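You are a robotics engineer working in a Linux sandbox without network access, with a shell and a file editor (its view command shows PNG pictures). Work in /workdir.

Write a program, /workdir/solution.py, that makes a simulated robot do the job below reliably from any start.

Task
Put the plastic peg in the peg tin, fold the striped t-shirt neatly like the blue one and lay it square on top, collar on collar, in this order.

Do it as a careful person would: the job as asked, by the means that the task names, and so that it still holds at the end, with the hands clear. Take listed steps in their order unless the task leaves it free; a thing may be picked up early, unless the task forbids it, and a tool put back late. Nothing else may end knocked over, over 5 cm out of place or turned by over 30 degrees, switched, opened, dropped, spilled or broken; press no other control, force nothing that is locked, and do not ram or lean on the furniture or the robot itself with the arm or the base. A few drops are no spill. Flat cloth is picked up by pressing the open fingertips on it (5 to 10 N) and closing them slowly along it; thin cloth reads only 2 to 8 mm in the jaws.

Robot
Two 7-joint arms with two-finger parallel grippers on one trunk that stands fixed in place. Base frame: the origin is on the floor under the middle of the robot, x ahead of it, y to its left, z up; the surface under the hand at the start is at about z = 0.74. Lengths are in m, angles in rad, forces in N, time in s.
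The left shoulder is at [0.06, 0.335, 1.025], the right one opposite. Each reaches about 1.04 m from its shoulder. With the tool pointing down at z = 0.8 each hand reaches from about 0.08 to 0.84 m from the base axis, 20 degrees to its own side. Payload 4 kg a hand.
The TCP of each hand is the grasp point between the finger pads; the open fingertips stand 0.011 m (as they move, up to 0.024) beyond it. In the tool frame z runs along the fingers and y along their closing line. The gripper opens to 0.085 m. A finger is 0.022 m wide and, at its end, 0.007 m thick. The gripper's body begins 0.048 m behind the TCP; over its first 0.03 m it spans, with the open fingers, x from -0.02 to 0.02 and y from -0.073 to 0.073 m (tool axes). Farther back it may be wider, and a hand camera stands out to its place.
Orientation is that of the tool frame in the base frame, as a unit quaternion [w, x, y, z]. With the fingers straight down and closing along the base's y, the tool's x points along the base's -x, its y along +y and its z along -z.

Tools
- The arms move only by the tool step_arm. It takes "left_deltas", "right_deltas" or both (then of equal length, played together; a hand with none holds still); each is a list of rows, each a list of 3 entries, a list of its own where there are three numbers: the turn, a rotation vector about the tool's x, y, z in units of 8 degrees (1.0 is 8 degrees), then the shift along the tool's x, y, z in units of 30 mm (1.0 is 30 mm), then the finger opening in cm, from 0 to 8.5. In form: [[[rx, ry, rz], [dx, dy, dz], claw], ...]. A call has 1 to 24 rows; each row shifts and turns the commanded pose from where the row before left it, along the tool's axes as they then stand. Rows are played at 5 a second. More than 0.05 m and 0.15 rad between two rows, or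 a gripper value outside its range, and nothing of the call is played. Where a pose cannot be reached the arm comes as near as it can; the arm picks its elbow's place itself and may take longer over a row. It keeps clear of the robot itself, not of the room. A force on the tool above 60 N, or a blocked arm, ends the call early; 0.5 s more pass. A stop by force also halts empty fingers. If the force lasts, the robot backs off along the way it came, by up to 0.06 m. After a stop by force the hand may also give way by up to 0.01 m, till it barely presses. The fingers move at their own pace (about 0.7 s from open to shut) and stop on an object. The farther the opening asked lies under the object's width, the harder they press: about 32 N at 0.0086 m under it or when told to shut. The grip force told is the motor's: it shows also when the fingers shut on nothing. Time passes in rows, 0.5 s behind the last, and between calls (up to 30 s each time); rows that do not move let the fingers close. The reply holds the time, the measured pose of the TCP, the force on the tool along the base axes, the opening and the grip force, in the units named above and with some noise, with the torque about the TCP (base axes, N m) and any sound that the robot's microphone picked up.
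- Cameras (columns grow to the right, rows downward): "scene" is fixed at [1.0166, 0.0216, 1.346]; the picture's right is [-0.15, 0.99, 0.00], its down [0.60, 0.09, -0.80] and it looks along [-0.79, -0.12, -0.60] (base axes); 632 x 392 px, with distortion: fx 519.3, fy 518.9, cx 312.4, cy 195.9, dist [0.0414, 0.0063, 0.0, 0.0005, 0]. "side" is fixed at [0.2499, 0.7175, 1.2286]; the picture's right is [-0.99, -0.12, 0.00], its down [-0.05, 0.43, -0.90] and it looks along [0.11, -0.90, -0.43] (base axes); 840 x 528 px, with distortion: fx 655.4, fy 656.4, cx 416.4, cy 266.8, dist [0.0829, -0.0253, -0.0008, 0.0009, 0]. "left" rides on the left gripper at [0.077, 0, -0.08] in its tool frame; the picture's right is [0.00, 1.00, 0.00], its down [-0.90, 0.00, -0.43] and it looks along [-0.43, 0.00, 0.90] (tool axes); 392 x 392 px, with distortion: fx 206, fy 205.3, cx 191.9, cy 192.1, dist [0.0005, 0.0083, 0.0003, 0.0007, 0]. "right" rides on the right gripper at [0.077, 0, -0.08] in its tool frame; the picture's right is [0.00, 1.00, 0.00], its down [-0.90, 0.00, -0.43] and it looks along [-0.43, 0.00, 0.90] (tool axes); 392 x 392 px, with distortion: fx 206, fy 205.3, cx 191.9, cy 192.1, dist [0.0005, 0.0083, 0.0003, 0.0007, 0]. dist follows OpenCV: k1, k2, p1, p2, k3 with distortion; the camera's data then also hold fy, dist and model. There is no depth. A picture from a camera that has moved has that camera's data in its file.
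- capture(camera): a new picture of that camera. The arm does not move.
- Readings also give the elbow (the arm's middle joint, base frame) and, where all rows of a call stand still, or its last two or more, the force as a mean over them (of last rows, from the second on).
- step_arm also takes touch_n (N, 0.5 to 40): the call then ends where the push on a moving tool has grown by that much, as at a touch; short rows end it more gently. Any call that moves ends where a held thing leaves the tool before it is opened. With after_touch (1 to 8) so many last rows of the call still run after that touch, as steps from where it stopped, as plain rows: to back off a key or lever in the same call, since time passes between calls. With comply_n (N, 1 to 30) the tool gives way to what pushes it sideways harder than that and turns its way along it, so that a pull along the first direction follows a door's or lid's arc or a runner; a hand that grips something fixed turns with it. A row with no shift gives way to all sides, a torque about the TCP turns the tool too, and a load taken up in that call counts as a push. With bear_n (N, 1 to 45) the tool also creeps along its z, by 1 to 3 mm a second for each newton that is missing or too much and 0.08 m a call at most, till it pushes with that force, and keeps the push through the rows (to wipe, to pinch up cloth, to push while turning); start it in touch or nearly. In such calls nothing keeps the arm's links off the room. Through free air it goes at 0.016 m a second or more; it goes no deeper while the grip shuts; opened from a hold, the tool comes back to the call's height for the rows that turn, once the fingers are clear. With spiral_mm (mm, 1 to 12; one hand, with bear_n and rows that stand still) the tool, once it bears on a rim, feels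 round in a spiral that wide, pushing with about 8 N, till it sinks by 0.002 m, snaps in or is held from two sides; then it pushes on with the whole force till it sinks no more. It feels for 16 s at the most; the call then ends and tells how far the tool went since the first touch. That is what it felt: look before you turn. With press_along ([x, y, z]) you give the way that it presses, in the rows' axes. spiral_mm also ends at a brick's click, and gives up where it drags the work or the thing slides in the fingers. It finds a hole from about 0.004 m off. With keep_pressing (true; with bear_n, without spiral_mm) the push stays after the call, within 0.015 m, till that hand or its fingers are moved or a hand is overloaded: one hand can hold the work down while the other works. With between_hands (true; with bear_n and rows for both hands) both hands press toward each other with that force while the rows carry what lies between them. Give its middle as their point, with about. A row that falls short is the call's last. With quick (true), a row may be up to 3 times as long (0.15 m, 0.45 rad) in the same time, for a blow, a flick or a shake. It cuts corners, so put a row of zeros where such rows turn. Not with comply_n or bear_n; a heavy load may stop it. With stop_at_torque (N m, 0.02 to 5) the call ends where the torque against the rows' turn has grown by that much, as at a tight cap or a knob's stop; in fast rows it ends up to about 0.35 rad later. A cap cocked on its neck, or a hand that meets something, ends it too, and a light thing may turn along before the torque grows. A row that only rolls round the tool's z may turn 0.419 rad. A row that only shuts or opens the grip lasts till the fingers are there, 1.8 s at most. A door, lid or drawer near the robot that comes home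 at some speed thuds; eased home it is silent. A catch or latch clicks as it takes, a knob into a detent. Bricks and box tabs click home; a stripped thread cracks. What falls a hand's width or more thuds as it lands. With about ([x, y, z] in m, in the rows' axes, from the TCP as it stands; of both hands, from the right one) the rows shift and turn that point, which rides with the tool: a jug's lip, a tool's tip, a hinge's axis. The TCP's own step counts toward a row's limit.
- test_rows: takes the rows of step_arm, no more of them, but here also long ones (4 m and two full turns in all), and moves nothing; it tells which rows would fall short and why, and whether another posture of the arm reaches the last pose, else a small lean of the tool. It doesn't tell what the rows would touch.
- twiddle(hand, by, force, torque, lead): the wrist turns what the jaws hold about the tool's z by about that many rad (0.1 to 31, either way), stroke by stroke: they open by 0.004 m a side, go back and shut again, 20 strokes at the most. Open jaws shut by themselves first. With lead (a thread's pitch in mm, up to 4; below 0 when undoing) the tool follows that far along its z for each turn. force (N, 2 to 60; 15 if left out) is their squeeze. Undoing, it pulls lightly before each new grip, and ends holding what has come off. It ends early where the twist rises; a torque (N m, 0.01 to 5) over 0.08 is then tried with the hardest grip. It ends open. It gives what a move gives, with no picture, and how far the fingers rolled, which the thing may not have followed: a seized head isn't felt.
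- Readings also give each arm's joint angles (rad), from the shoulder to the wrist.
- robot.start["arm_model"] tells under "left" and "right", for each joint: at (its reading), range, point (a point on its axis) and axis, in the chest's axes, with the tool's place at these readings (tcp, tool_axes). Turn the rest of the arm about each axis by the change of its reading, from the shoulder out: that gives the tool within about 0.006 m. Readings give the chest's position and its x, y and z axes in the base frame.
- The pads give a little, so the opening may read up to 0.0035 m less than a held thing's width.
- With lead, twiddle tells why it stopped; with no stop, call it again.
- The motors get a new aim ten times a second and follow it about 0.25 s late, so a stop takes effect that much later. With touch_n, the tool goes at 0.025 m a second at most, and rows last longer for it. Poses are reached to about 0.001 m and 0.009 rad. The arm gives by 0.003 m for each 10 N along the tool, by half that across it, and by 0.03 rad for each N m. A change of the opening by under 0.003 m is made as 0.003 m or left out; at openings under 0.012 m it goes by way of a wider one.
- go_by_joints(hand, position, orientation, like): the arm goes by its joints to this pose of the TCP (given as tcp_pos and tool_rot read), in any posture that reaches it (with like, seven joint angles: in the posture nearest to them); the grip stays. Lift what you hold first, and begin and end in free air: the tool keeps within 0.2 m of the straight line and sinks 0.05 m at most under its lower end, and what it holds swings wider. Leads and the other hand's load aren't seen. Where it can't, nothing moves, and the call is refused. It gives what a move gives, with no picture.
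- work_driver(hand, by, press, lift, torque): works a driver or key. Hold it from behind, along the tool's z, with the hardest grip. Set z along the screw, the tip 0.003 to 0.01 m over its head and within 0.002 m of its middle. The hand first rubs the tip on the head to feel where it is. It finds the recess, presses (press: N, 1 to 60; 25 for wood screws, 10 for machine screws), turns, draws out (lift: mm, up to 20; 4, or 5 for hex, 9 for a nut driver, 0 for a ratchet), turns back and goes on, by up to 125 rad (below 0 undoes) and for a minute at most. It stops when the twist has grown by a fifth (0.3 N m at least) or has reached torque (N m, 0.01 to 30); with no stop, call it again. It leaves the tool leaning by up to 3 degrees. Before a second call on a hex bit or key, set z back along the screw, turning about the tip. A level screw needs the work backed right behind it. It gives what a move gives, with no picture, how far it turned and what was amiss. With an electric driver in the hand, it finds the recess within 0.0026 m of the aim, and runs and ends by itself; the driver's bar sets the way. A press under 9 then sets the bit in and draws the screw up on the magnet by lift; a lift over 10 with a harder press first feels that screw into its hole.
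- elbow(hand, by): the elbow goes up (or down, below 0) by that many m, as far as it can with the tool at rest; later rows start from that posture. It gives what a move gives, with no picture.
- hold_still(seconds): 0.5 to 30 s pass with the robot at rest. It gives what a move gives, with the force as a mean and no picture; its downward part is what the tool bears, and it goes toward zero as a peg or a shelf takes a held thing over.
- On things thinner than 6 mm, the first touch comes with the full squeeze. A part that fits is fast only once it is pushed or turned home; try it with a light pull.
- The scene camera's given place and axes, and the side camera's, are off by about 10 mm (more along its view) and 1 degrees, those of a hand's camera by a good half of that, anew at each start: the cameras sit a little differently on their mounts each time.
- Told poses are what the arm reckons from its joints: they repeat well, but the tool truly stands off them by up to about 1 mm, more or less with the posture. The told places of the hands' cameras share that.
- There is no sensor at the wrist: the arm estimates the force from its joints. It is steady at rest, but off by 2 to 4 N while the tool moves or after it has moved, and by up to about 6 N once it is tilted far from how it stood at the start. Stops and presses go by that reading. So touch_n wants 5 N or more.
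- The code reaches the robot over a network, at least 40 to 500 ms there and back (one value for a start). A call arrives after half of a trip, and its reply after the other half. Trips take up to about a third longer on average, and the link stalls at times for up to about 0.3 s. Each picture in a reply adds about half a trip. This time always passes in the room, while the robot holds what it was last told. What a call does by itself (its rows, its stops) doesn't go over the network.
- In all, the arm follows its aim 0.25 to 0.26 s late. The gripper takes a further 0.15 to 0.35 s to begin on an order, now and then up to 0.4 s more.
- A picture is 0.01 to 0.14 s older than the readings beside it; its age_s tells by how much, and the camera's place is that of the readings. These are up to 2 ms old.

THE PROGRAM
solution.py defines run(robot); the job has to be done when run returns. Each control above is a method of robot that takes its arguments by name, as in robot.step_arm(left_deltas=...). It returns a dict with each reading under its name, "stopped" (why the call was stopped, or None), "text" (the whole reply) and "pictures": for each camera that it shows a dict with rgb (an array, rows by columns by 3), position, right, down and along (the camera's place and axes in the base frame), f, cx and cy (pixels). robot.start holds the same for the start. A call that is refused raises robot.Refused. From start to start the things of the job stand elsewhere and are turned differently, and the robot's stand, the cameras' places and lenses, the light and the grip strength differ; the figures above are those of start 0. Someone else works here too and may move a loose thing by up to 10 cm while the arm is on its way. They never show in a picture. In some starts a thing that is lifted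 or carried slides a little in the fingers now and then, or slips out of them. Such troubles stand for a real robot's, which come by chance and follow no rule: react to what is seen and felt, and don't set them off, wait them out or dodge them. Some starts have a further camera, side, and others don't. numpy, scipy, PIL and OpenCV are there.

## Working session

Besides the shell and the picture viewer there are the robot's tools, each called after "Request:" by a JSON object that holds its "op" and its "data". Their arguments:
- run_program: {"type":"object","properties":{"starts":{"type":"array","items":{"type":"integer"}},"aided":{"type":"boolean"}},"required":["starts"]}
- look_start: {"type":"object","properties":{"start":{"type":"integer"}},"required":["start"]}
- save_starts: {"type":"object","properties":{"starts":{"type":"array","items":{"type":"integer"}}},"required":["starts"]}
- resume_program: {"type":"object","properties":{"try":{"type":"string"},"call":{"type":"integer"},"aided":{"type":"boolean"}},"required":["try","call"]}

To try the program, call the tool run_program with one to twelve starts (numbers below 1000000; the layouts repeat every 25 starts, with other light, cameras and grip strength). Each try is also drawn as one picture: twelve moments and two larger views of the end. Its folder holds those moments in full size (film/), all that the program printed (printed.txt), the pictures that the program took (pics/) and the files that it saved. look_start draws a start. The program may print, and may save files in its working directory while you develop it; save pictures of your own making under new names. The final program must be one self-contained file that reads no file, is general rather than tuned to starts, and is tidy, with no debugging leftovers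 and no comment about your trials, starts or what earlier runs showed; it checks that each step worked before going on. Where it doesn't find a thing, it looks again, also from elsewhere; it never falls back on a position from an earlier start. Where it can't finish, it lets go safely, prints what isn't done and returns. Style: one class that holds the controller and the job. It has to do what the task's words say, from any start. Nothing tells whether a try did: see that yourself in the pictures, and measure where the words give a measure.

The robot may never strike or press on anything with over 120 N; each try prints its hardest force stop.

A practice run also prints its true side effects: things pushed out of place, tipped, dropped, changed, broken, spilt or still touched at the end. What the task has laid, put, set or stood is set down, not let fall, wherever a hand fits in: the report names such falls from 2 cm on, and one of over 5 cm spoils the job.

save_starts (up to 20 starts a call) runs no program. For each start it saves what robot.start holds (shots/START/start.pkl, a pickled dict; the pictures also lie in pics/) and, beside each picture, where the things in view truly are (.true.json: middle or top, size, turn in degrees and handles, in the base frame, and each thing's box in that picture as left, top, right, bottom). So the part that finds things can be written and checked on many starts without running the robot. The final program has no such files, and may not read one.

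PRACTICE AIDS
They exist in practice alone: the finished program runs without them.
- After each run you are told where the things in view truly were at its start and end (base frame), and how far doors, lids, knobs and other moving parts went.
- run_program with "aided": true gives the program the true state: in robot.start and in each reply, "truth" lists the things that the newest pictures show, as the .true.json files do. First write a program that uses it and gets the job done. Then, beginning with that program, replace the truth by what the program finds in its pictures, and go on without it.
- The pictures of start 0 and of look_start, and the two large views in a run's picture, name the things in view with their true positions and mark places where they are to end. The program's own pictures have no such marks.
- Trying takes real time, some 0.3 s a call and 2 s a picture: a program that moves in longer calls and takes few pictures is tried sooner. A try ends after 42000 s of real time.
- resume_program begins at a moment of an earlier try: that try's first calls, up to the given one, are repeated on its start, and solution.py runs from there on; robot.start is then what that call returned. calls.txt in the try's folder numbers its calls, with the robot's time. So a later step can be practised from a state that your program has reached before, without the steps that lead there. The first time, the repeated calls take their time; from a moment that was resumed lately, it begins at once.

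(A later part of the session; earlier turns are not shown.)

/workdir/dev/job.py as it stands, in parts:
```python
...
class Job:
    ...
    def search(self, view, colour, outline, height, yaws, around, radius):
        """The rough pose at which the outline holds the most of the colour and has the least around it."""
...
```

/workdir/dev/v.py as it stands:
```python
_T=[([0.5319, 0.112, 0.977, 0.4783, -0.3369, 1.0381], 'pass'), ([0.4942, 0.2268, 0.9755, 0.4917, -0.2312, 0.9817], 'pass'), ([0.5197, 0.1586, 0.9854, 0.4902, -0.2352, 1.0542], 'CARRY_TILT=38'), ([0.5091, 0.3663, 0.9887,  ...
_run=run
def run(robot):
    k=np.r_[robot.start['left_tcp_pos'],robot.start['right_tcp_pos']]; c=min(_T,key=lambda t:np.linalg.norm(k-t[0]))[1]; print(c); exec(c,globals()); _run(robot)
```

```bash
cd /workdir/dev; cat mk2.py; cat log.py; cat var.py; cat ed.py; ls -d /workdir/tries/* 2>/dev/null | tail -20; ls /workdir
```

```text
import sys
s=open('/workdir/dev/job.py').read()
for f in sys.argv[1:]: s+='\n\n'+open('/workdir/dev/'+f).read()
open('/workdir/solution.py','w').write(s); compile(s,'s','exec')
# dev logger
import json,sys,traceback
class Tap:
    def __init__(s,r): s.r=r; s.start=r.start; s.Refused=r.Refused; s.n=0; s.last=r.start; s.poses={}; s.job=None; s.extra=True
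    def note(s,*a):
        with open('log.txt','a') as f: print(*a,file=f)
    def step_arm(s,**k):
        s.n+=1; L=s.last=s.r.step_arm(**k); J=s.job; J.reply=L
        who='/'.join(f.name for f in traceback.extract_stack()[-6:-2] if f.name not in('move','run','work','<module>','carry'))
        s.note(s.n,f"[{L['clock']:.1f}]",who,*[f"{h[0]}:{J.here(h)[:3].round(3).tolist()} {J.here(h)[3:6].round().astype(int).tolist()} F{L[h+'_wrist_force']} gap{L[h+'_finger_gap']*1000:.1f} g{L[h+'_grasp_force']}" for h in SIDES if h+'_deltas' in k],L['stopped'] or '')
        with open('text.txt','a') as f: print('##',s.n,who,'\n'+L['text'],file=f)
        if s.extra and 'bear_n' not in k and any(k[h+'_deltas'][-1][2]==0 for h in SIDES if h+'_deltas' in k) and not getattr(J,'air',0):
            for c in('scene','side'):
                if c in s.start['pictures']: s.capture(camera=c)
        return L
    def other(s,name,k):
        s.n+=1
        try: L=s.last=getattr(s.r,name)(**k)
        except s.Refused as e: s.note(s.n,name,'REFUSED',e); raise
        s.note(s.n,f"[{L['clock']:.1f}]",name,k['hand'],L[k['hand']+'_joint angles'],L['stopped'] or '')
        return L
    def go_by_joints(s,**k): return s.other('go_by_joints',k)
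    def elbow(s,**k): return s.other('elbow',k)
    def capture(s,camera):
        s.n+=1; r=s.r.capture(camera=camera)
        s.poses[s.n]={k:v for k,v in s.last.items() if k.endswith(('_tcp_pos','_tool_rot','_finger_gap'))}
        s.poses[s.n]['mount']={h:m.tolist() for h,m in s.job.mount.items()}; s.poses[s.n]['truth']=r.get('truth')
        json.dump(s.poses,open('poses.json','w')); return r
def _sizes(r):
    o=r['outline']
    if r['colour']!='cloth' or len(o)==17: return []
    return [o[0,1],o[1,1]] if len(o)==14 else [o[0,1],o[1,1],o[0,0],o[5,1]]
def _wrap(name):
    f=getattr(Job,name)
    def g(s,*a,**k):
        r=f(s,*a,**k)
        s.robot.note('   ',s.robot.n,r['colour'] if r else name,r and {k:np.round(v,3).tolist() for k,v in dict(pose=r['pose'],sizes=_sizes(r),seen=r['seen'],ragged=r['ragged'],reach=list(r['reach'].values())).items()}); return r
    setattr(Job,name,g)
for _n in('find_shirt','find_packet','find_pile','find_tin','find_peg'): _wrap(_n)
_bare=Job.bare_area
def _b(s,v,t):
    r=_bare(s,v,t); s.robot.note('    confirm',r); return r
Job.bare_area=_b
def run(robot):
    t=Tap(robot); J=t.job=Job(t)
    try: J.work()
    except Exception as e: print('FAILED',repr(e),[f'{f.name}:{f.lineno}' for f in traceback.extract_tb(e.__traceback__)])
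# var.py "27:GRIP=..;TILT=.." ... -> v.py: sets globals by start (start.pkl must exist in shots)
import sys,pickle
T=[]
for a in sys.argv[1:]:
    n,c=a.split(':',1); s=pickle.load(open(f'/workdir/shots/{n}/start.pkl','rb')); T.append((list(s['left_tcp_pos'])+list(s['right_tcp_pos']),c))
open('/workdir/dev/v.py','w').write(f'''_T={T!r}
_run=run
def run(robot):
    k=np.r_[robot.start['left_tcp_pos'],robot.start['right_tcp_pos']]; c=min(_T,key=lambda t:np.linalg.norm(k-t[0]))[1]; print(c); exec(c,globals()); _run(robot)
''')
class Ed:
    def __init__(s,f='/workdir/dev/job.py'): s.f=f; s.s=open(f).read()
    def rep(s,a,b,n=1):
        assert s.s.count(a)==n,(s.s.count(a),a); s.s=s.s.replace(a,b)
    def between(s,a,b,new):
        assert s.s.count(a)==1,(s.s.count(a),a)
        i=s.s.index(a); j=s.s.index(b,i) if b else len(s.s); s.s=s.s[:i]+new+s.s[j:]
    def save(s): compile(s.s,'x','exec'); open(s.f,'w').write(s.s)
dev
pics
runs
shots
solution.py
start0
```

```bash
cd /workdir/dev && cat summ.py; cat cuffs.py; cat cross.py; cat tuckpics.py; cat pk.py; cat top.py
```

```text
import sys,re,json,numpy as np
from top import finds
for d in sys.argv[1:]:
    L=open(d+'/log.txt').read().splitlines(); F=finds(d); g=lambda l:'/'.join(re.findall(r'gap([\d.]+)',l))
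    print('==',d.split('start')[1],open(d+'/printed.txt').read().strip().replace('\n',' | ')[:600])
    print('  gaps',' '.join((l.split()[2].split('/')[-1][:3]+':'+g(l)) for l in L if re.search(r'gap\d\.',l) and re.search(r'tuck|fold_across',l)))
    for n,c,r in F:
        if r['sizes']: print('  ',n,np.round(np.array(r['sizes'])*1000).astype(int).tolist(),'seen',r['seen'],'rag',r['ragged'],end=';')
    print(); print('  confirm',[l.split('confirm')[1].strip() for l in L if 'confirm' in l],'push',[re.search(r'F\[.*?\]',l)[0] for l in L if '/slide' in l][2::4],[l[-150:] for l in L if 'stopped' in l])
    P=list(json.load(open(d+'/poses.json')).values()); t=P[-1]['truth']
    if t:
        T={x['name']:x for x in t}; s=T.get('striped t-shirt'); b=T.get('folded blue t-shirt')
        if s and b:
            a=np.radians(b['yaw']+90); R=np.array([[np.cos(a),-np.sin(a)],[np.sin(a),np.cos(a)]]); loc=lambda p:((np.array(p)[...,:2]-b['centre'][:2])@R*1000).round().astype(int).tolist()
            print('  TRUE corners',sorted(loc(s['corners']),key=lambda p:(p[0]>0,p[1]>0)),'neck',loc(s['neck']),'mid',loc(s['centre']),'hem',loc(s['own_corners'][:2]),'top',round((s['top_z']-.782)*1000))
import sys,json,numpy as np
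from top import finds
import job
J=job.Job(type('R',(),{'start':{}}))
for d in sys.argv[1:]:
    P=json.load(open(d+'/poses.json')); s=d[-3:]
    for n,c,r in finds(d):
        if c=='cloth' and (len(r['sizes'])==2 or len(r['sizes'])==4 and r['sizes'][2]<-.1):
            t=[x for x in P[str(n)]['truth'] if x['name'].startswith('striped')][0]; C=np.array(t['own_corners'])
            q=np.c_[J.local(np.array(r['pose']),C[:,:2]),C[:,2]-.74]
            f=lambda a:'(%d,%d,%d)'%tuple((a*1000).round())
            s+=f"  T{len(r['sizes'])//2} Lhem{f(q[0])} Lcuff{f(q[3])}"+(f" Rhem{f(q[1])} Rcuff{f(q[2])}" if len(r['sizes'])==4 else '')+f" top{1000*(t['top_z']-.74):.0f}"
    print(s)
import sys,re,json,numpy as np
from top import finds
for d in sys.argv[1:]:
    L=[l for l in open(d+'/log.txt') if 'fold_across' in l and 'release' not in l]
    if not L: continue
    F=finds(d); pk=[r for n,c,r in F if len(r['sizes'])==4 and r['sizes'][2]>-.1][0]; st=[r for n,c,r in F if len(r['sizes'])==4][0]
    s=''
    for l in L[-4:]:
        a=re.findall(r'[lr]:\[.*?\] \[(.*?)\]',l); s+=' '+'|'.join(','.join(x.split(', ')[1:]) for x in a)
    g=re.findall(r'gap([\d.]+) g([\d.]+)',L[-2]); p=[np.array(eval(x)) for x in re.findall(r'[lr]:(\[.*?\]) \[',L[-4])]; q=[np.array(eval(x)) for x in re.findall(r'[lr]:(\[.*?\]) \[',L[-2])]
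    w=pk['sizes']; z=st['sizes']
    print(d.split('start')[1].rjust(3),f"x{st['pose'][0]:.2f} y{st['pose'][1]:.2f} strip L{1000*(z[1]-z[3]):.0f} R{1000*(z[1]+z[3]):.0f} -> L{1000*(w[1]-w[3]):.0f} R{1000*(w[1]+w[3]):.0f}",s,' '.join(a+'@'+b for a,b in g),f"d{1000*np.linalg.norm(p[0]-p[1]):.0f}/{1000*np.linalg.norm(q[0]-q[1]):.0f}")
import sys
from top import *
from vis import project
ims=[]
for d in sys.argv[1:]:
    L=[l for l in open(d+'/log.txt') if 'tuck ' in l]
    for l in L:
        P=np.mean([eval(x) for x in re.findall(r'[lr]:(\[.*?\]) \[',l)],0); P[2]=.80
        c=load(fileof(d,int(l.split()[0])+1)); p=np.array(project(c,P[None])).ravel(); w=c['f']*.28/np.linalg.norm(np.array(c['position'])-P)
        M=np.array([[200/w,0,200-p[0]*200/w],[0,200/w,130-p[1]*200/w]])
        ims.append(lab(cv2.warpAffine(c['rgb'][:,:,::-1].copy(),M,(400,300),flags=cv2.INTER_CUBIC),d[-3:]))
grid(ims,'m.png',4)
# packet views only
from top import *
ims=[]
for d in sys.argv[1:]:
    P=panels(d); F=[f for f in finds(d) if f[2]['sizes']]; k=[i for i,f in enumerate(F) if len(f[2]['sizes'])==4 and f[2]['sizes'][2]>-.1]
    ims.append(P[k[0]] if k else P[-1])
grid(ims,'m.png',min(6,len(ims)))
# top views (orthographic, calibrated) of the right camera's pictures in a run: top.py out cols dirs... 
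import sys,re,ast
from off import *
from grid import grid,lab
def finds(d):
    out=[]
    for l in open(d+'/log.txt'):
        m=re.match(r'\s+(\d+) (cloth|blue) (\{.*\})',l)
        if m: out.append((int(m[1]),m[2],ast.literal_eval(m[3])))
    return out
def ortho(d,n,centre,z,size=(.36,.36),px=1000,h='right'):
    J=job.Job(Fake()); P=json.load(open(d+'/poses.json'))[str(n)]; J.mount={k:np.array(v) for k,v in P['mount'].items()}
    f=fileof(d,n); c=load(f); v=see(J,f)
    K=np.array([[c['f'],0,c['cx']],[0,c.get('fy',c['f']),c['cy']],[0,0,1]]); W,H=int(size[1]*px),int(size[0]*px)
    rgb=cv2.undistort(c['rgb'],K,np.array(c.get('dist',[0]*5),float))
    cs,sn=J.heading(centre[2]); A=np.array([[0,-1/px,size[0]/2],[-1/px,0,size[1]/2],[0,0,1]]); B=np.array([[cs,-sn,centre[0]],[sn,cs,centre[1]],[0,0,1]])
    M=np.diag([.5,.5,1])@J.homography(v,z)@B@A
    return cv2.warpPerspective(rgb[:,:,::-1],M,(W,H),flags=cv2.INTER_CUBIC|cv2.WARP_INVERSE_MAP)
def box(im,hl,hw,px=1000,col=(255,0,255)):
    H,W=im.shape[:2]; cv2.rectangle(im,(int(W/2-hw*px),int(H/2-hl*px)),(int(W/2+hw*px),int(H/2+hl*px)),col,1); return im
def panels(d):
    F=[f for f in finds(d)]; s=d.split('start')[1]; out=[]; pile=None
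    for n,col,r in F:
        k=len(r['sizes'])
        if col=='blue': pile=r['pose']
        if k==2: out.append(lab(box(ortho(d,n,r['pose'],.005,(.52,.40),700),.22,.0945,700),f'{s} {n}'))
        if k==4 and r['sizes'][2]<-.1: out.append(lab(box(ortho(d,n,r['pose'],.007,(.52,.40),700),.22,.0945,700),f'{s} {n}'))
        elif k==4:
            J=job.Job(Fake()); mid=np.r_[J.place(np.array(r['pose']),((.231+r['sizes'][2])/2,0)),r['pose'][2]]
            c=pile if np.linalg.norm(mid[:2]-pile[:2])<.08 else mid
            out.append(lab(box(ortho(d,n,c,.056,(.364,.28)),.1145,.0945),f'{s} {n}'))
    return out
if __name__=='__main__':
    R=[panels(d) for d in sys.argv[2:]]; k=max(map(len,R)); R=[r+[np.zeros_like(R[0][0])]*(k-len(r)) for r in R]
    grid([r[i] for i in range(k) for r in R],sys.argv[1],len(R))
```

```bash
cd /workdir/dev && ls /workdir/runs; ls /workdir/runs/023*/ | head; ls /workdir/runs | tail -3; ls /workdir/shots | tr '\n' ' '
```

```text
003_start0
004_start0
005_start0
005_start25
005_start26
006_start10
006_start11
006_start19
006_start2
006_start7
006_start9
007_start10
007_start11
007_start14
007_start19
007_start2
007_start24
007_start28
007_start3
007_start36
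007_start39
007_start7
007_start9
008_start11
008_start14
008_start16
008_start24
009_start11
010_start0
010_start1
010_start20
011_start14
011_start2
011_start3
011_start6
012_start50
012_start51
012_start54
012_start55
012_start57
012_start58
012_start59
012_start60
012_start61
012_start62
012_start63
013_start65
013_start66
013_start67
013_start68
013_start69
013_start70
013_start71
013_start72
013_start73
013_start74
014_start102
014_start103
014_start106
014_start111
014_start113
014_start116
014_start119
014_start120
015_start106
016_start103
016_start106
016_start113
016_start116
017_start100
017_start103
018_start102
018_start103
018_start114
018_start120
018_start122
019_start100
019_start106
019_start111
019_start114
019_start120
020_start111
021_start16
021_start19
021_start22
021_start27
021_start28
021_start38
022_start26
022_start29
022_start30
022_start32
022_start33
022_start34
023_start105
023_start107
023_start108
023_start109
023_start110
023_start112
023_start115
023_start117
023_start118
023_start121
023_start123
023_start124
/workdir/runs/023_start105/:
calls.txt
film
film.png
log.txt
pics
poses.json
printed.txt
solution.py
text.txt
023_start121
023_start123
023_start124
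0 1 10 11 12 13 14 15 16 17 18 19 2 20 21 22 23 24 25 26 27 28 29 3 30 31 32 33 34 35 36 37 38 39 4 5 6 7 8 9 
```

```bash
cd /workdir/dev && python3 summ.py /workdir/runs/023_* 2>&1 | cut -c1-420; python3 cuffs.py /workdir/runs/023_start1{07,08,09,10,12,15}; python3 pk.py /workdir/runs/023_start1{07,08,09,10,12,15,17,18,21,23,24}
```

```text
== 105 Trouble: the right arm fell short. | Trouble: the right arm fell short. | Not done: folding the shirt and laying it neatly on the pile.
  gaps pin:3.0/3.7 tuc:3.0/3.7 tuc:3.0/3.7 pin:3.0/3.3 tuc:3.0/3.3 tuc:3.0/3.3
   50 [99, 70] seen 0.962 rag 0.002;   65 [97, 77, -208, -1] seen 1.0 rag 0.011;
  confirm ['0', '0', '0', '0'] push [] []
  TRUE corners [[-170, 533], [-146, 736], [246, 505], [264, 663]] neck [260, 584] mid [63, 615] hem [[-157, 703], [-171, 586]] top -13
== 107 The shirt is within 0.6 cm of the pile's size, 0.8 cm of its edges and 2 degrees of square; 0.5 cm stick out. | The job is done.
  gaps pin:3.1/5.2 tuc:3.1/3.6 tuc:3.1/3.6 pin:4.7/3.6 tuc:3.1/3.6 tuc:3.1/3.6 pin:8.8/6.5 fol:5.2/6.0 fol:5.2/5.7 fol:5.2/5.2
   50 [96, 70] seen 0.97 rag 0.005;   65 [91, 79, -209, -5] seen 1.0 rag 0.009;   93 [82, 98, 5, -6] seen 1.0 rag 0.005;   95 [82, 97, 5, -6] seen 1.0 rag 0.005;   103 [83, 97, 4, -5] seen 1.0 rag 0.004;
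  confirm ['0', '0', '0', '0', '0', '0', '0', '0'] push ['F[1.6, 1.3, -0.3]', 'F[0.7, 0.4, -0.8]'] []
  TRUE corners [[-103, -77], [-104, 77], [97, -97], [100, 85]] neck [104, -10] mid [-6, 1] hem [[102, 50], [97, -43]] top 35
== 108 The shirt is within 0.3 cm of the pile's size, 0.9 cm of its edges and 2 degrees of square; 0.8 cm stick out. | The job is done.
  gaps pin:2.7/4.5 tuc:2.7/4.5 tuc:2.7/4.5 pin:2.7/4.5 tuc:2.7/2.7 tuc:2.7/2.7 pin:6.0/8.4 fol:5.7/5.1 fol:5.7/5.1 fol:5.7/5.1
   48 [93, 72] seen 0.954 rag 0.006;   63 [89, 83, -208, -3] seen 0.966 rag 0.018;   91 [87, 93, 6, -8] seen 1.0 rag 0.008;   93 [87, 93, 6, -8] seen 1.0 rag 0.008;   101 [87, 93, 4, -8] seen 0.937 rag 0.007;
  confirm ['0', '0', '0', '0', '0', '0', '0', '0'] push ['F[0.7, 0.4, 0.3]', 'F[-0.2, -0.2, -1.3]'] []
  TRUE corners [[-110, -81], [-100, 82], [98, -93], [97, 83]] neck [97, -15] mid [-10, 0] hem [[92, 27], [90, -47]] top 41
== 109 The shirt is within 1.8 cm of the pile's size, 1.1 cm of its edges and 1 degrees of square; 0.9 cm stick out. | The job is done.
  gaps pin:3.2/3.5 tuc:3.2/3.5 tuc:3.2/3.5 pin:2.7/3.2 tuc:2.7/3.2 tuc:2.7/3.2 pin:6.5/6.5 fol:6.0/6.0 fol:5.5/5.5 fol:5.5/5.3
   50 [97, 73] seen 0.962 rag 0.003;   65 [97, 75, -210, -4] seen 1.0 rag 0.008;   93 [85, 84, 4, 0] seen 1.0 rag 0.009;   95 [85, 84, 4, 2] seen 1.0 rag 0.009;   103 [85, 84, 5, 2] seen 1.0 rag 0.01;
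  confirm ['0', '0', '0', '0', '0', '0', '0', '0'] push ['F[-0.5, 0.4, 0.8]', 'F[-0.9, -1.0, -1.5]'] []
  TRUE corners [[-96, -83], [-106, 79], [107, -66], [98, 75]] neck [102, -1] mid [-8, 8] hem [[92, 34], [103, -48]] top 51
== 110 The shirt is within 0.7 cm of the pile's size, 0.6 cm of its edges and 1 degrees of square; 0.8 cm stick out. | The job is done.
  gaps pin:3.3/3.6 tuc:3.3/3.6 tuc:3.3/3.6 pin:2.7/2.4 tuc:2.7/2.4 tuc:2.7/2.4 pin:6.0/6.0 fol:5.7/5.7 fol:5.7/5.7 fol:5.1/5.7
   48 [97, 73] seen 0.97 rag 0.003;   63 [96, 80, -208, -5] seen 1.0 rag 0.006;   91 [86, 98, 5, -6] seen 1.0 rag 0.008;   93 [87, 98, 5, -7] seen 1.0 rag 0.008;   101 [86, 98, 5, -6] seen 1.0 rag 0.007;
  confirm ['0', '0', '0', '0', '0', '0', '0', '0'] push ['F[0.5, -0.4, -0.2]', 'F[0.5, -0.1, 0.2]'] []
  TRUE corners [[-102, -83], [-103, 84], [102, -89], [89, 100]] neck [98, -3] mid [-7, 6] hem [[96, 47], [96, -35]] top 41
== 112 The shirt is within 1.3 cm of the pile's size, 1.1 cm of its edges and 1 degrees of square; 0.6 cm stick out. | The job is done.
  gaps pin:3.1/5.1 tuc:2.7/3.1 tuc:2.7/3.7 pin:3.7/3.1 tuc:3.7/3.1 tuc:3.7/3.1 pin:6.1/8.2 fol:5.4/4.4 fol:5.4/4.4 fol:5.4/4.4
   50 [95, 70] seen 0.968 rag 0.004;   65 [97, 82, -205, -5] seen 0.971 rag 0.012;   93 [87, 101, -2, -11] seen 0.993 rag 0.006;   95 [87, 101, -2, -11] seen 1.0 rag 0.006;   103 [86, 101, -2, -10] seen 0.993 rag 0.005;
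  confirm ['0', '0', '0', '0', '0', '0', '0', '0'] push ['F[0.6, 1.1, -0.5]', 'F[1.2, -1.7, 1.1]'] []
  TRUE corners [[-105, -84], [-109, 77], [100, -94], [93, 92]] neck [103, -14] mid [-9, 5] hem [[91, 68], [102, -66]] top 41
== 115 The shirt is within 2.1 cm of the pile's size, 1.5 cm of its edges and 1 degrees of square; 0.6 cm stick out. | The job is done.
  gaps pin:3.6/6.0 tuc:3.6/3.6 tuc:3.6/3.6 pin:5.2/4.1 tuc:3.6/4.1 tuc:3.6/4.1 pin:6.9/6.9 fol:6.0/6.0 fol:6.0/6.0 fol:6.0/6.0
   50 [89, 71] seen 0.97 rag 0.005;   65 [97, 81, -206, 7] seen 1.0 rag 0.003;   93 [86, 105, 3, 6] seen 1.0 rag 0.006;   95 [86, 105, 4, 7] seen 1.0 rag 0.006;   103 [86, 106, 2, 8] seen 1.0 rag 0.004;
  confirm ['0', '0', '0', '0', '0', '0', '0', '0'] push ['F[-0.5, 0.0, -0.8]', 'F[-0.8, 0.6, 1.0]'] []
  TRUE corners [[-105, -86], [-108, 84], [94, -87], [89, 104]] neck [99, 13] mid [-12, 8] hem [[93, 75], [88, -49]] top 40
== 117 The shirt is within 1.9 cm of the pile's size, 1.0 cm of its edges and 0 degrees of square; 0.4 cm stick out. | The job is done.
  gaps pin:3.6/3.2 tuc:3.6/3.2 tuc:3.6/3.2 pin:2.9/3.2 tuc:2.9/3.2 tuc:2.9/3.2 pin:6.5/6.5 fol:6.1/5.0 fol:5.0/5.0 fol:5.0/5.0
   48 [96, 72] seen 0.976 rag 0.003;   63 [94, 81, -210, -4] seen 1.0 rag 0.004;   91 [84, 104, 4, -12] seen 1.0 rag 0.004;   93 [84, 104, 4, -12] seen 1.0 rag 0.004;   101 [85, 104, 5, -12] seen 1.0 rag 0.005;
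  confirm ['0', '0', '0', '0', '0', '0', '0', '0'] push ['F[1.1, -1.4, 1.5]', 'F[0.0, -0.7, 0.5]'] []
  TRUE corners [[-108, -77], [-110, 80], [93, -98], [83, 98]] neck [98, -11] mid [-10, 6] hem [[87, 71], [97, -36]] top 43
== 118 The shirt is within 0.8 cm of the pile's size, 1.2 cm of its edges and 2 degrees of square; 0.6 cm stick out. | The job is done.
  gaps pin:3.5/4.7 tuc:3.5/4.5 tuc:3.5/4.5 pin:4.5/4.7 tuc:4.0/4.5 tuc:4.5/4.5 pin:6.7/7.3 fol:6.0/6.5 fol:6.0/6.5 fol:6.0/6.5
   48 [96, 74] seen 0.96 rag 0.003;   63 [100, 71, -210, -4] seen 0.998 rag 0.012;   91 [83, 98, 3, -12] seen 1.0 rag 0.006;   93 [83, 98, 3, -12] seen 1.0 rag 0.006;   101 [83, 98, 4, -11] seen 1.0 rag 0.005;
  confirm ['0', '0', '0', '0', '0', '0', '0', '0'] push ['F[-1.9, 2.4, 0.1]', 'F[-0.3, 2.2, 3.2]'] []
  TRUE corners [[-103, -83], [-105, 77], [100, -98], [101, 80]] neck [102, -19] mid [-8, 0] hem [[98, 44], [95, -54]] top 37
== 121 The shirt is within 0.9 cm of the pile's size, 1.0 cm of its edges and 2 degrees of square; 0.3 cm stick out. | The job is done.
  gaps pin:5.8/4.7 tuc:5.8/4.7 tuc:5.8/4.7 pin:4.0/5.0 tuc:3.6/4.7 tuc:4.0/4.7 pin:6.5/6.8 fol:6.1/6.5 fol:6.1/6.5 fol:6.1/6.5
   48 [95, 71] seen 0.97 rag 0.003;   63 [93, 79, -212, -2] seen 1.0 rag 0.006;   91 [82, 99, 0, -8] seen 0.993 rag 0.003;   93 [82, 99, 0, -8] seen 0.993 rag 0.003;   101 [82, 99, 0, -8] seen 0.993 rag 0.002;
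  confirm ['0', '0', '0', '0', '0', '0', '0', '0'] push ['F[1.4, -0.4, -0.3]', 'F[0.7, 2.9, -1.5]'] []
  TRUE corners [[-110, -83], [-109, 75], [93, -103], [93, 80]] neck [101, -15] mid [-10, 2] hem [[93, 44], [99, -42]] top 39
== 123 The shirt is within 3.0 cm of the pile's size, 2.0 cm of its edges and 1 degrees of square; 1.2 cm stick out. | Trouble: the shirt does not lie neatly. | Not done: folding the shirt and laying it neatly on the pile.
  gaps pin:3.6/3.6 tuc:3.6/3.6 tuc:3.6/3.6 pin:3.1/7.7 tuc:3.1/3.6 tuc:3.1/3.6 pin:4.3/6.7 fol:4.1/6.0 fol:4.1/6.0 fol:4.1/6.0
   48 [95, 67] seen 0.984 rag 0.005;   63 [92, 82, -211, -5] seen 1.0 rag 0.007;   91 [81, 110, 3, -20] seen 0.993 rag 0.012;   94 [81, 110, 3, -19] seen 0.996 rag 0.012;   102 [82, 110, 2, -18] seen 0.996 rag 0.012;
  confirm ['0', '0', '0', '0', '0', '0', '0', '0'] push ['F[-0.7, -0.1, -0.1]', 'F[-0.3, -0.3, 0.7]'] []
  TRUE corners [[-108, -77], [-96, 86], [99, -94], [96, 104]] neck [99, -14] mid [-6, 7] hem [[101, 96], [98, -46]] top 40
== 124 The shirt is within 1.4 cm of the pile's size, 0.9 cm of its edges and 0 degrees of square; 0.4 cm stick out. | The job is done.
  gaps pin:3.2/4.0 tuc:3.2/3.6 tuc:3.2/3.6 pin:7.6/6.8 tuc:3.2/3.6 tuc:3.2/3.6 pin:6.8/6.8 fol:6.0/6.0 fol:6.0/6.0 fol:6.0/6.0
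   48 [94, 74] seen 0.974 rag 0.004;   63 [97, 82, -211, -4] seen 1.0 rag 0.007;   91 [87, 102, 5, -9] seen 1.0 rag 0.004;   93 [87, 101, 6, -9] seen 1.0 rag 0.004;   101 [87, 102, 5, -9] seen 1.0 rag 0.004;
  confirm ['0', '0', '0', '0', '0', '0', '0', '0'] push ['F[-0.4, -1.2, 0.0]', 'F[0.8, -0.7, 1.0]'] []
  TRUE corners [[-98, -87], [-108, 86], [93, -98], [85, 107]] neck [102, -10] mid [-10, 8] hem [[98, 66], [93, -19]] top 39
107  T1 Lhem(-224,36,2) Lcuff(104,-77,1) top22  T2 Lhem(-214,28,2) Lcuff(120,30,12) Rhem(-210,-42,2) Rcuff(132,73,13) top23
108  T1 Lhem(-223,34,2) Lcuff(114,-81,2) top19  T2 Lhem(-210,22,2) Lcuff(109,54,24) Rhem(-204,-60,2) Rcuff(116,40,8) top31
109  T1 Lhem(-224,34,2) Lcuff(100,-76,1) top18  T2 Lhem(-213,33,2) Lcuff(105,58,23) Rhem(-211,-49,2) Rcuff(115,46,8) top29
110  T1 Lhem(-221,34,2) Lcuff(110,-80,2) top18  T2 Lhem(-211,44,2) Lcuff(111,55,24) Rhem(-209,-44,1) Rcuff(121,49,8) top29
112  T1 Lhem(-220,34,2) Lcuff(115,-82,1) top20  T2 Lhem(-207,52,2) Lcuff(115,60,21) Rhem(-208,-79,2) Rcuff(112,53,9) top29
115  T1 Lhem(-225,35,2) Lcuff(104,-77,1) top20  T2 Lhem(-213,46,2) Lcuff(125,44,5) Rhem(-207,-37,2) Rcuff(129,37,7) top26
```

View /workdir/dev/m.png

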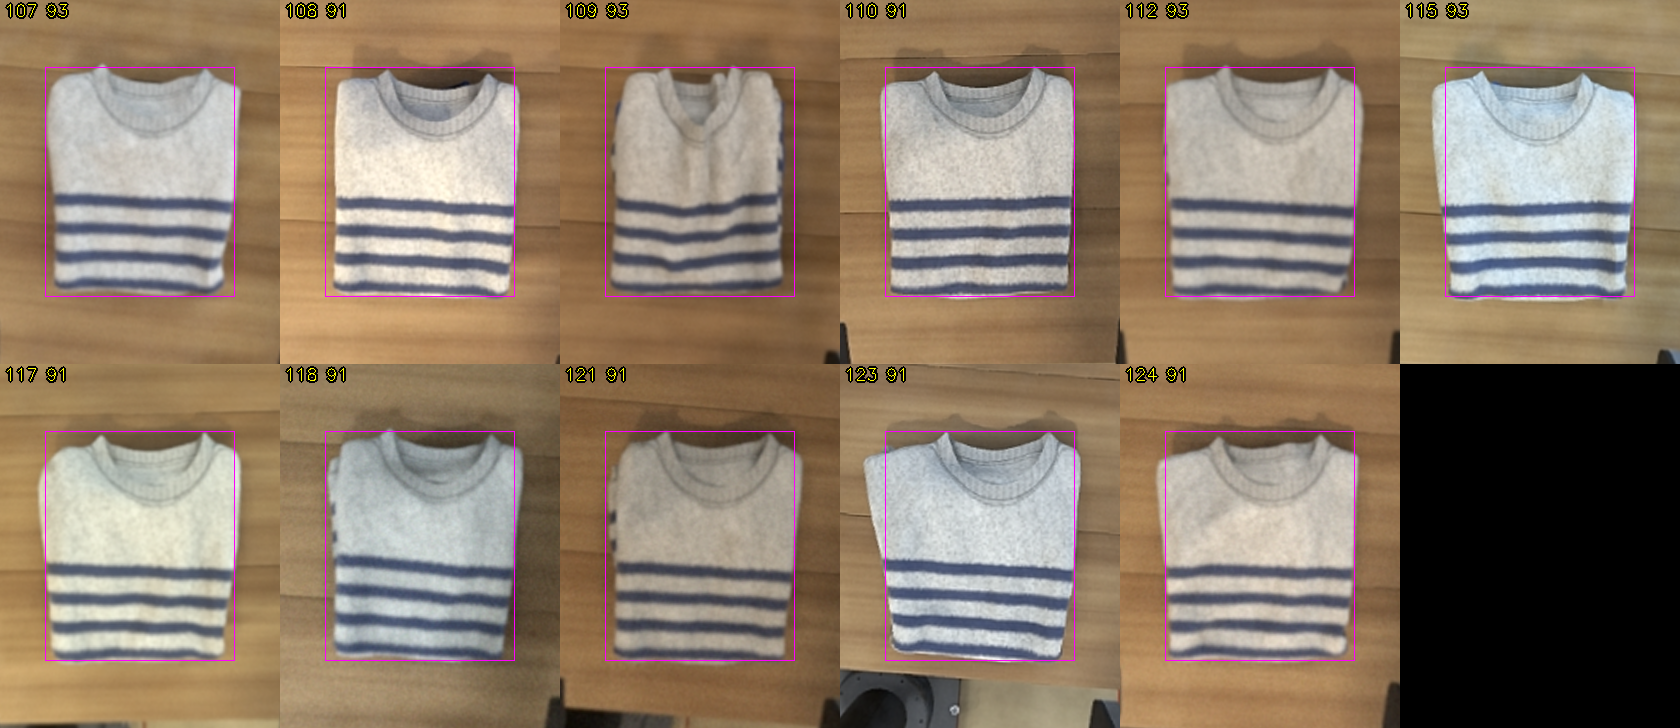

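```bash
cd /workdir/dev && cat joints.py; python3 joints.py /workdir/runs/023_start105 right | head -70; cat > jr.py <<'E'
import sys,re,numpy as np
for d in sys.argv[1:]:
    T=open(d+'/text.txt').read().split('## ')[1:]
    s=d[-3:]
    for h in('left','right'):
        Q=[]
        for t in T:
            m=re.search(h+r'_joint angles: (\[.*?\])',t)
            if m and ' look' in t.split('\n')[0].replace('/',' '): Q.append(eval(m[1]))
        Q=np.array(Q); s+=f"  {h} q1 {Q[:,0].min():.2f}..{Q[:,0].max():.2f} q2 {Q[:,1].min():.2f}..{Q[:,1].max():.2f} q3 {Q[:,2].min():.2f}..{Q[:,2].max():.2f}"
    print(s)
E
python3 jr.py /workdir/runs/02[123]_*
```

```text
import sys,re,numpy as np
def J(d,h):
    out=[]
    for b in open(d+'/text.txt').read().split('## ')[1:]:
        out.append((b.split('\n')[0],np.array(eval(re.search(h+r'_joint angles: (\[.*?\])',b)[1])),np.array(eval(re.search(h+r'_elbow: (\[.*?\])',b)[1]))))
    return out
if __name__=='__main__':
    for n,q,e in J(sys.argv[1],sys.argv[2]): print(n[:40].ljust(40),q.round(2).tolist(),e.round(2).tolist())
1 _run_code                              [0.77, 0.58, 1.07, 1.53, -0.51, 1.35, 0.92] [0.23, -0.17, 1.37]
2 unwind_wrists                          [0.78, 0.3, 1.34, 1.95, -0.62, 0.89, 0.85] [0.16, -0.25, 1.43]
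5 calibrate/seek/look                    [-0.25, 0.33, -1.0, 1.4, 0.45, 1.38, -0.74] [0.18, -0.37, 1.42]
7 calibrate/look                         [-0.91, 0.67, -1.61, 1.52, 0.48, 1.48, 0.91] [0.21, -0.54, 1.36]
9 calibrate/look                         [-1.11, -0.16, -1.31, 1.79, -0.11, 1.16, -0.18] [0.02, -0.27, 1.44]
11 calibrate/look                        [-1.91, -0.78, -1.55, 1.28, -0.56, 1.76, -1.38] [0.15, -0.04, 1.32]
13 calibrate/look                        [-2.63, -0.26, -2.1, 1.89, -0.52, 0.86, 0.78] [0.15, -0.26, 1.43]
15 stow_peg/seek/look                    [-2.62, -0.26, -2.1, 1.9, -0.51, 0.85, 0.76] [0.15, -0.26, 1.43]
17 stow_peg/seek/look                    [-2.62, -0.26, -2.09, 1.89, -0.53, 0.87, 0.78] [0.15, -0.26, 1.43]
19 stow_peg/pick_peg                     [-2.62, -0.26, -2.09, 1.89, -0.53, 0.87, 0.78] [0.15, -0.26, 1.43]
21 stow_peg/pick_peg                     [-2.62, -0.27, -2.09, 1.89, -0.53, 0.87, 0.78] [0.15, -0.26, 1.43]
22 stow_peg/pick_peg                     [-2.62, -0.27, -2.09, 1.89, -0.53, 0.87, 0.78] [0.15, -0.26, 1.43]
23 stow_peg/pick_peg/set_claw            [-2.62, -0.27, -2.09, 1.89, -0.53, 0.87, 0.78] [0.15, -0.26, 1.43]
24 stow_peg/set_peg_down                 [-2.62, -0.26, -2.09, 1.89, -0.53, 0.87, 0.78] [0.15, -0.26, 1.43]
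26 stow_peg/set_peg_down                 [-2.62, -0.27, -2.09, 1.89, -0.53, 0.87, 0.78] [0.15, -0.26, 1.43]
27 stow_peg/set_peg_down/set_claw        [-2.62, -0.27, -2.09, 1.89, -0.53, 0.87, 0.78] [0.15, -0.26, 1.43]
28 stow_peg/seek/look                    [-2.63, -0.26, -2.1, 1.89, -0.51, 0.85, 0.76] [0.15, -0.26, 1.43]
30 stow_peg/seek/look                    [-2.62, -0.26, -2.08, 1.89, -0.53, 0.86, 0.78] [0.15, -0.26, 1.43]
32 stow_peg/seek/look                    [-2.62, -0.26, -2.09, 1.89, -0.52, 0.86, 0.77] [0.15, -0.26, 1.43]
34 fold_sides/seek/look                  [-2.0, -0.33, -2.09, 1.43, -0.26, 1.3, -0.1] [0.11, -0.2, 1.42]
36 fold_sides/tuck/pinch                 [-1.89, -0.5, -2.46, 2.35, -0.7, 0.49, 0.06] [0.11, -0.13, 1.39]
39 fold_sides/tuck/pinch                 [-2.03, -0.59, -2.62, 2.38, -0.89, 0.37, 0.24] [0.15, -0.11, 1.37]
40 fold_sides/tuck/pinch                 [-2.04, -0.6, -2.64, 2.38, -0.91, 0.35, 0.26] [0.15, -0.11, 1.37]
41 fold_sides/tuck/pinch                 [-2.11, -0.58, -2.66, 2.41, -0.94, 0.33, 0.35] [0.16, -0.12, 1.38]
42 fold_sides/tuck                       [-1.56, -0.1, -2.04, 2.24, -0.12, 0.86, -0.36] [0.05, -0.28, 1.44]
45 fold_sides/tuck                       [-1.68, -0.73, -2.47, 2.01, -0.74, 0.66, -0.26] [0.07, -0.05, 1.34]
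48 fold_sides/tuck/release               [-1.58, -0.7, -2.39, 1.84, -0.63, 0.86, -0.45] [0.04, -0.05, 1.34]
49 fold_sides/seek/look                  [-1.55, -0.28, -2.04, 1.48, -0.13, 1.32, -0.51] [0.04, -0.21, 1.43]
51 fold_sides/tuck/pinch                 [-1.97, -0.5, -2.46, 2.38, -0.73, 0.47, 0.2] [0.12, -0.14, 1.39]
54 fold_sides/tuck/pinch                 [-2.11, -0.58, -2.62, 2.41, -0.94, 0.34, 0.39] [0.17, -0.12, 1.37]
55 fold_sides/tuck/pinch                 [-2.12, -0.59, -2.64, 2.42, -0.95, 0.34, 0.4] [0.17, -0.12, 1.37]
56 fold_sides/tuck/pinch                 [-2.04, -0.6, -2.6, 2.38, -0.93, 0.37, 0.32] [0.15, -0.11, 1.37]
57 fold_sides/tuck                       [-1.45, -0.53, -2.18, 1.78, -0.49, 1.09, -0.49] [0.02, -0.12, 1.38]
60 fold_sides/tuck                       [-1.96, -0.59, -2.49, 2.37, -0.92, 0.44, 0.32] [0.14, -0.1, 1.37]
63 fold_sides/tuck/release               [-1.94, -0.43, -2.28, 2.41, -0.67, 0.54, 0.27] [0.11, -0.16, 1.41]
64 fold_sides/seek/look                  [-1.53, -0.37, -1.96, 1.43, -0.22, 1.35, -0.47] [0.04, -0.17, 1.41]
66 fetch_pile/see_pile/seek/look         [-3.0, -0.44, -1.96, 1.59, -0.63, 1.28, 1.13] [0.24, -0.29, 1.4]
68 lay_on_pile/fetch_pile/slide          [-3.06, -0.92, -1.52, 1.52, -1.07, 1.66, 0.95] [0.4, -0.29, 1.27]
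69 fetch_pile/__exit__/guarded/let_go    [-3.06, -0.92, -1.52, 1.52, -1.07, 1.66, 0.95] [0.4, -0.29, 1.27]
70 fetch_pile/see_pile/seek/look         [-3.06, -0.93, -1.5, 1.52, -1.08, 1.67, 0.96] [0.4, -0.29, 1.27]
71 __exit__/guarded/let_go               [-3.06, -0.93, -1.5, 1.52, -1.08, 1.67, 0.96] [0.4, -0.29, 1.27]
t16  left q1 -0.80..0.48 q2 0.14..0.81 q3 -0.98..-0.49  right q1 -1.37..0.27 q2 0.14..0.91 q3 -1.28..-0.44
t19  left q1 -0.80..0.34 q2 0.15..0.61 q3 -0.98..-0.50  right q1 -1.36..0.36 q2 0.14..0.82 q3 -1.36..-0.45
t22  left q1 -0.79..0.48 q2 0.14..0.54 q3 -1.01..-0.74  right q1 -1.21..0.24 q2 0.03..0.68 q3 -1.57..-0.45
t27  left q1 -0.79..0.20 q2 -0.13..0.35 q3 -1.03..-0.41  right q1 -1.26..0.36 q2 0.10..0.62 q3 -1.57..-0.65
t28  left q1 -0.81..-0.05 q2 0.15..0.32 q3 -1.04..-0.51  right q1 -1.34..0.59 q2 -0.21..0.74 q3 -1.44..0.74
t38  left q1 -0.78..0.23 q2 0.16..0.65 q3 -0.96..-0.64  right q1 -1.40..0.39 q2 0.18..0.91 q3 -1.28..-0.47
t26  left q1 -0.78..0.47 q2 0.03..0.56 q3 -1.05..-0.54  right q1 -1.18..0.18 q2 0.09..0.72 q3 -1.56..-0.27
t29  left q1 -0.90..0.19 q2 0.08..0.53 q3 -1.13..-0.51  right q1 -1.39..0.44 q2 0.24..0.82 q3 -1.37..-0.45
t30  left q1 -0.79..0.44 q2 0.13..0.50 q3 -1.09..-0.52  right q1 -1.48..0.13 q2 -0.07..0.65 q3 -1.60..-0.45
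t32  left q1 -0.86..0.19 q2 0.19..0.47 q3 -1.12..-0.87  right q1 -1.36..0.46 q2 0.33..0.78 q3 -1.43..-0.47
t33  left q1 -0.83..0.34 q2 0.17..0.62 q3 -1.02..-0.80  right q1 -1.34..0.36 q2 0.22..0.83 q3 -1.38..-0.46
t34  left q1 -0.82..0.46 q2 0.18..0.61 q3 -1.01..-0.83  right q1 -1.23..0.22 q2 0.23..0.75 q3 -1.45..-0.56
105  left q1 -0.86..0.47 q2 0.20..0.53 q3 -1.11..-0.90  right q1 -3.06..-0.25 q2 -0.93..0.67 q3 -2.10..-1.00
107  left q1 -0.88..0.18 q2 0.12..0.47 q3 -1.12..-0.43  right q1 -1.41..0.46 q2 0.17..0.76 q3 -1.49..-0.44
108  left q1 -0.85..0.34 q2 0.15..0.61 q3 -1.06..-0.75  right q1 -1.33..0.36 q2 0.23..0.82 q3 -1.40..-0.45
109  left q1 -0.80..0.45 q2 0.12..0.62 q3 -0.98..-0.45  right q1 -1.42..0.23 q2 0.07..0.76 q3 -1.45..-0.52
110  left q1 -0.83..0.51 q2 0.17..0.69 q3 -1.04..-0.77  right q1 -1.40..0.22 q2 0.17..0.81 q3 -1.43..-0.51
112  left q1 -0.79..0.38 q2 0.15..0.54 q3 -1.00..-0.70  right q1 -1.22..0.29 q2 0.15..0.73 q3 -1.48..-0.54
115  left q1 -0.83..0.45 q2 0.14..0.71 q3 -1.02..-0.65  right q1 -1.28..0.29 q2 0.18..0.84 q3 -1.36..-0.45
117  left q1 -0.81..0.33 q2 0.18..0.69 q3 -1.01..-0.78  right q1 -1.33..0.33 q2 0.31..0.90 q3 -1.32..-0.49
118  left q1 -0.83..0.46 q2 0.13..0.63 q3 -1.03..-0.52  right q1 -1.27..0.22 q2 0.12..0.78 q3 -1.47..-0.55
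121  left q1 -0.78..0.31 q2 0.13..0.59 q3 -0.97..-0.50  right q1 -1.34..0.38 q2 0.18..0.80 q3 -1.38..-0.43
123  left q1 -0.79..0.19 q2 0.12..0.62 q3 -0.96..-0.41  right q1 -1.38..0.42 q2 0.22..0.89 q3 -1.28..-0.46
124  left q1 -0.80..0.34 q2 0.15..0.64 q3 -0.97..-0.62  right q1 -1.35..0.35 q2 0.20..0.84 q3 -1.38..-0.46
```

```bash
cd /workdir/dev && grep -h -E "pinch" /workdir/runs/023_start1{07,12,23,24}/log.txt | grep -E "gap[0-9]\.[0-9]" | sed -E 's/[lr]:\[[^]]*\] \[[^]]*\] //g' | cut -c1-170; grep -A14 -E "^## 8[0-9] .*fold_across/pinch" /workdir/runs/023_start107/text.txt | tail -32 | cut -c1-200
```

```text
41 [79.8] fold_sides/tuck/pinch F[-0.6, 2.8, 7.4] gap3.1 g33.5 F[2.3, 2.0, 6.5] gap5.2 g3.7 
56 [102.8] fold_sides/tuck/pinch F[-0.9, -1.7, 6.4] gap4.7 g3.8 F[0.9, -1.4, 8.4] gap3.6 g33.6 
81 [149.7] lay_on_pile/fold_across/pinch F[-2.0, 0.4, 8.3] gap8.8 g5.4 F[-1.6, -0.2, 7.8] gap6.5 g22.0 
41 [77.4] fold_sides/tuck/pinch F[-1.5, 2.0, 7.2] gap3.1 g41.8 F[-1.2, 2.8, 8.2] gap5.1 g6.0 
56 [100.7] fold_sides/tuck/pinch F[-2.1, -3.1, 7.0] gap3.7 g6.2 F[-1.1, -2.4, 7.0] gap3.1 g41.9 
81 [148.5] lay_on_pile/fold_across/pinch F[-4.1, -1.2, 6.4] gap6.1 g32.7 F[-3.3, 0.9, 6.8] gap8.2 g4.5 
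39 [77.8] fold_sides/tuck/pinch F[0.0, 0.7, 6.5] gap3.6 g23.3 F[-1.3, 1.7, 8.0] gap3.6 g24.5 
54 [102.4] fold_sides/tuck/pinch F[-1.3, -0.2, 7.4] gap3.1 g22.1 F[-1.0, -2.6, 7.7] gap7.7 g2.6 
79 [152.0] lay_on_pile/fold_across/pinch F[-1.2, 0.7, 6.1] gap4.3 g17.4 F[-3.5, -0.5, 7.3] gap6.7 g22.3 
39 [70.9] fold_sides/tuck/pinch F[-3.7, 2.2, 6.5] gap3.2 g22.8 F[0.9, 2.3, 5.7] gap4.0 g19.9 
54 [91.4] fold_sides/tuck/pinch F[-2.2, -2.5, 8.4] gap7.6 g2.5 F[2.0, -2.8, 7.5] gap6.8 g4.2 
79 [138.7] lay_on_pile/fold_across/pinch F[-3.6, -0.3, 7.5] gap6.8 g15.8 F[-3.6, -1.0, 6.3] gap6.8 g16.7 
## 80 lay_on_pile/fold_across/pinch 
clock: 146.8
left_tcp_pos: [0.5274, 0.0248, 0.7685]
left_tool_rot: [0.062, 0.677, 0.731, -0.061]
left_wrist_force: [1.5, 0.4, 2.8]
left_mean force: [1.44, 0.05, 1.82]
left_ft_torque: [0.03, 0.29, 0.28]
left_finger_gap: 0.0403
left_grasp_force: 0.1
left_joint angles: [0.286, 0.887, -0.358, 1.538, 0.204, 0.667, -2.307]
left_elbow: [0.3731, 0.2441, 1.2928]
right_tcp_pos: [0.5359, -0.0699, 0.7672]
right_tool_rot: [-0.059, 0.731, -0.677, -0.061]
right_wrist_force: [-0.8, -1.4, 5.0]
right_mean force: [-0.16, -0.57, 2.24]
--
## 81 lay_on_pile/fold_across/pinch 
clock: 149.7
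left_tcp_pos: [0.5469, 0.0242, 0.7691]
left_tool_rot: [0.067, 0.677, 0.73, -0.062]
left_wrist_force: [-2.0, 0.4, 8.3]
left_mean force: [-2.15, 0.24, 7.5]
left_ft_torque: [-0.03, 0.08, 0.32]
left_finger_gap: 0.0088
left_grasp_force: 5.4
left_joint angles: [0.272, 0.911, -0.36, 1.477, 0.197, 0.696, -2.276]
left_elbow: [0.3801, 0.247, 1.285]
right_tcp_pos: [0.5552, -0.0672, 0.7688]
right_tool_rot: [-0.059, 0.731, -0.676, -0.061]
right_wrist_force: [-1.6, -0.2, 7.8]
right_mean force: [-1.6, -0.26, 7.82]
```

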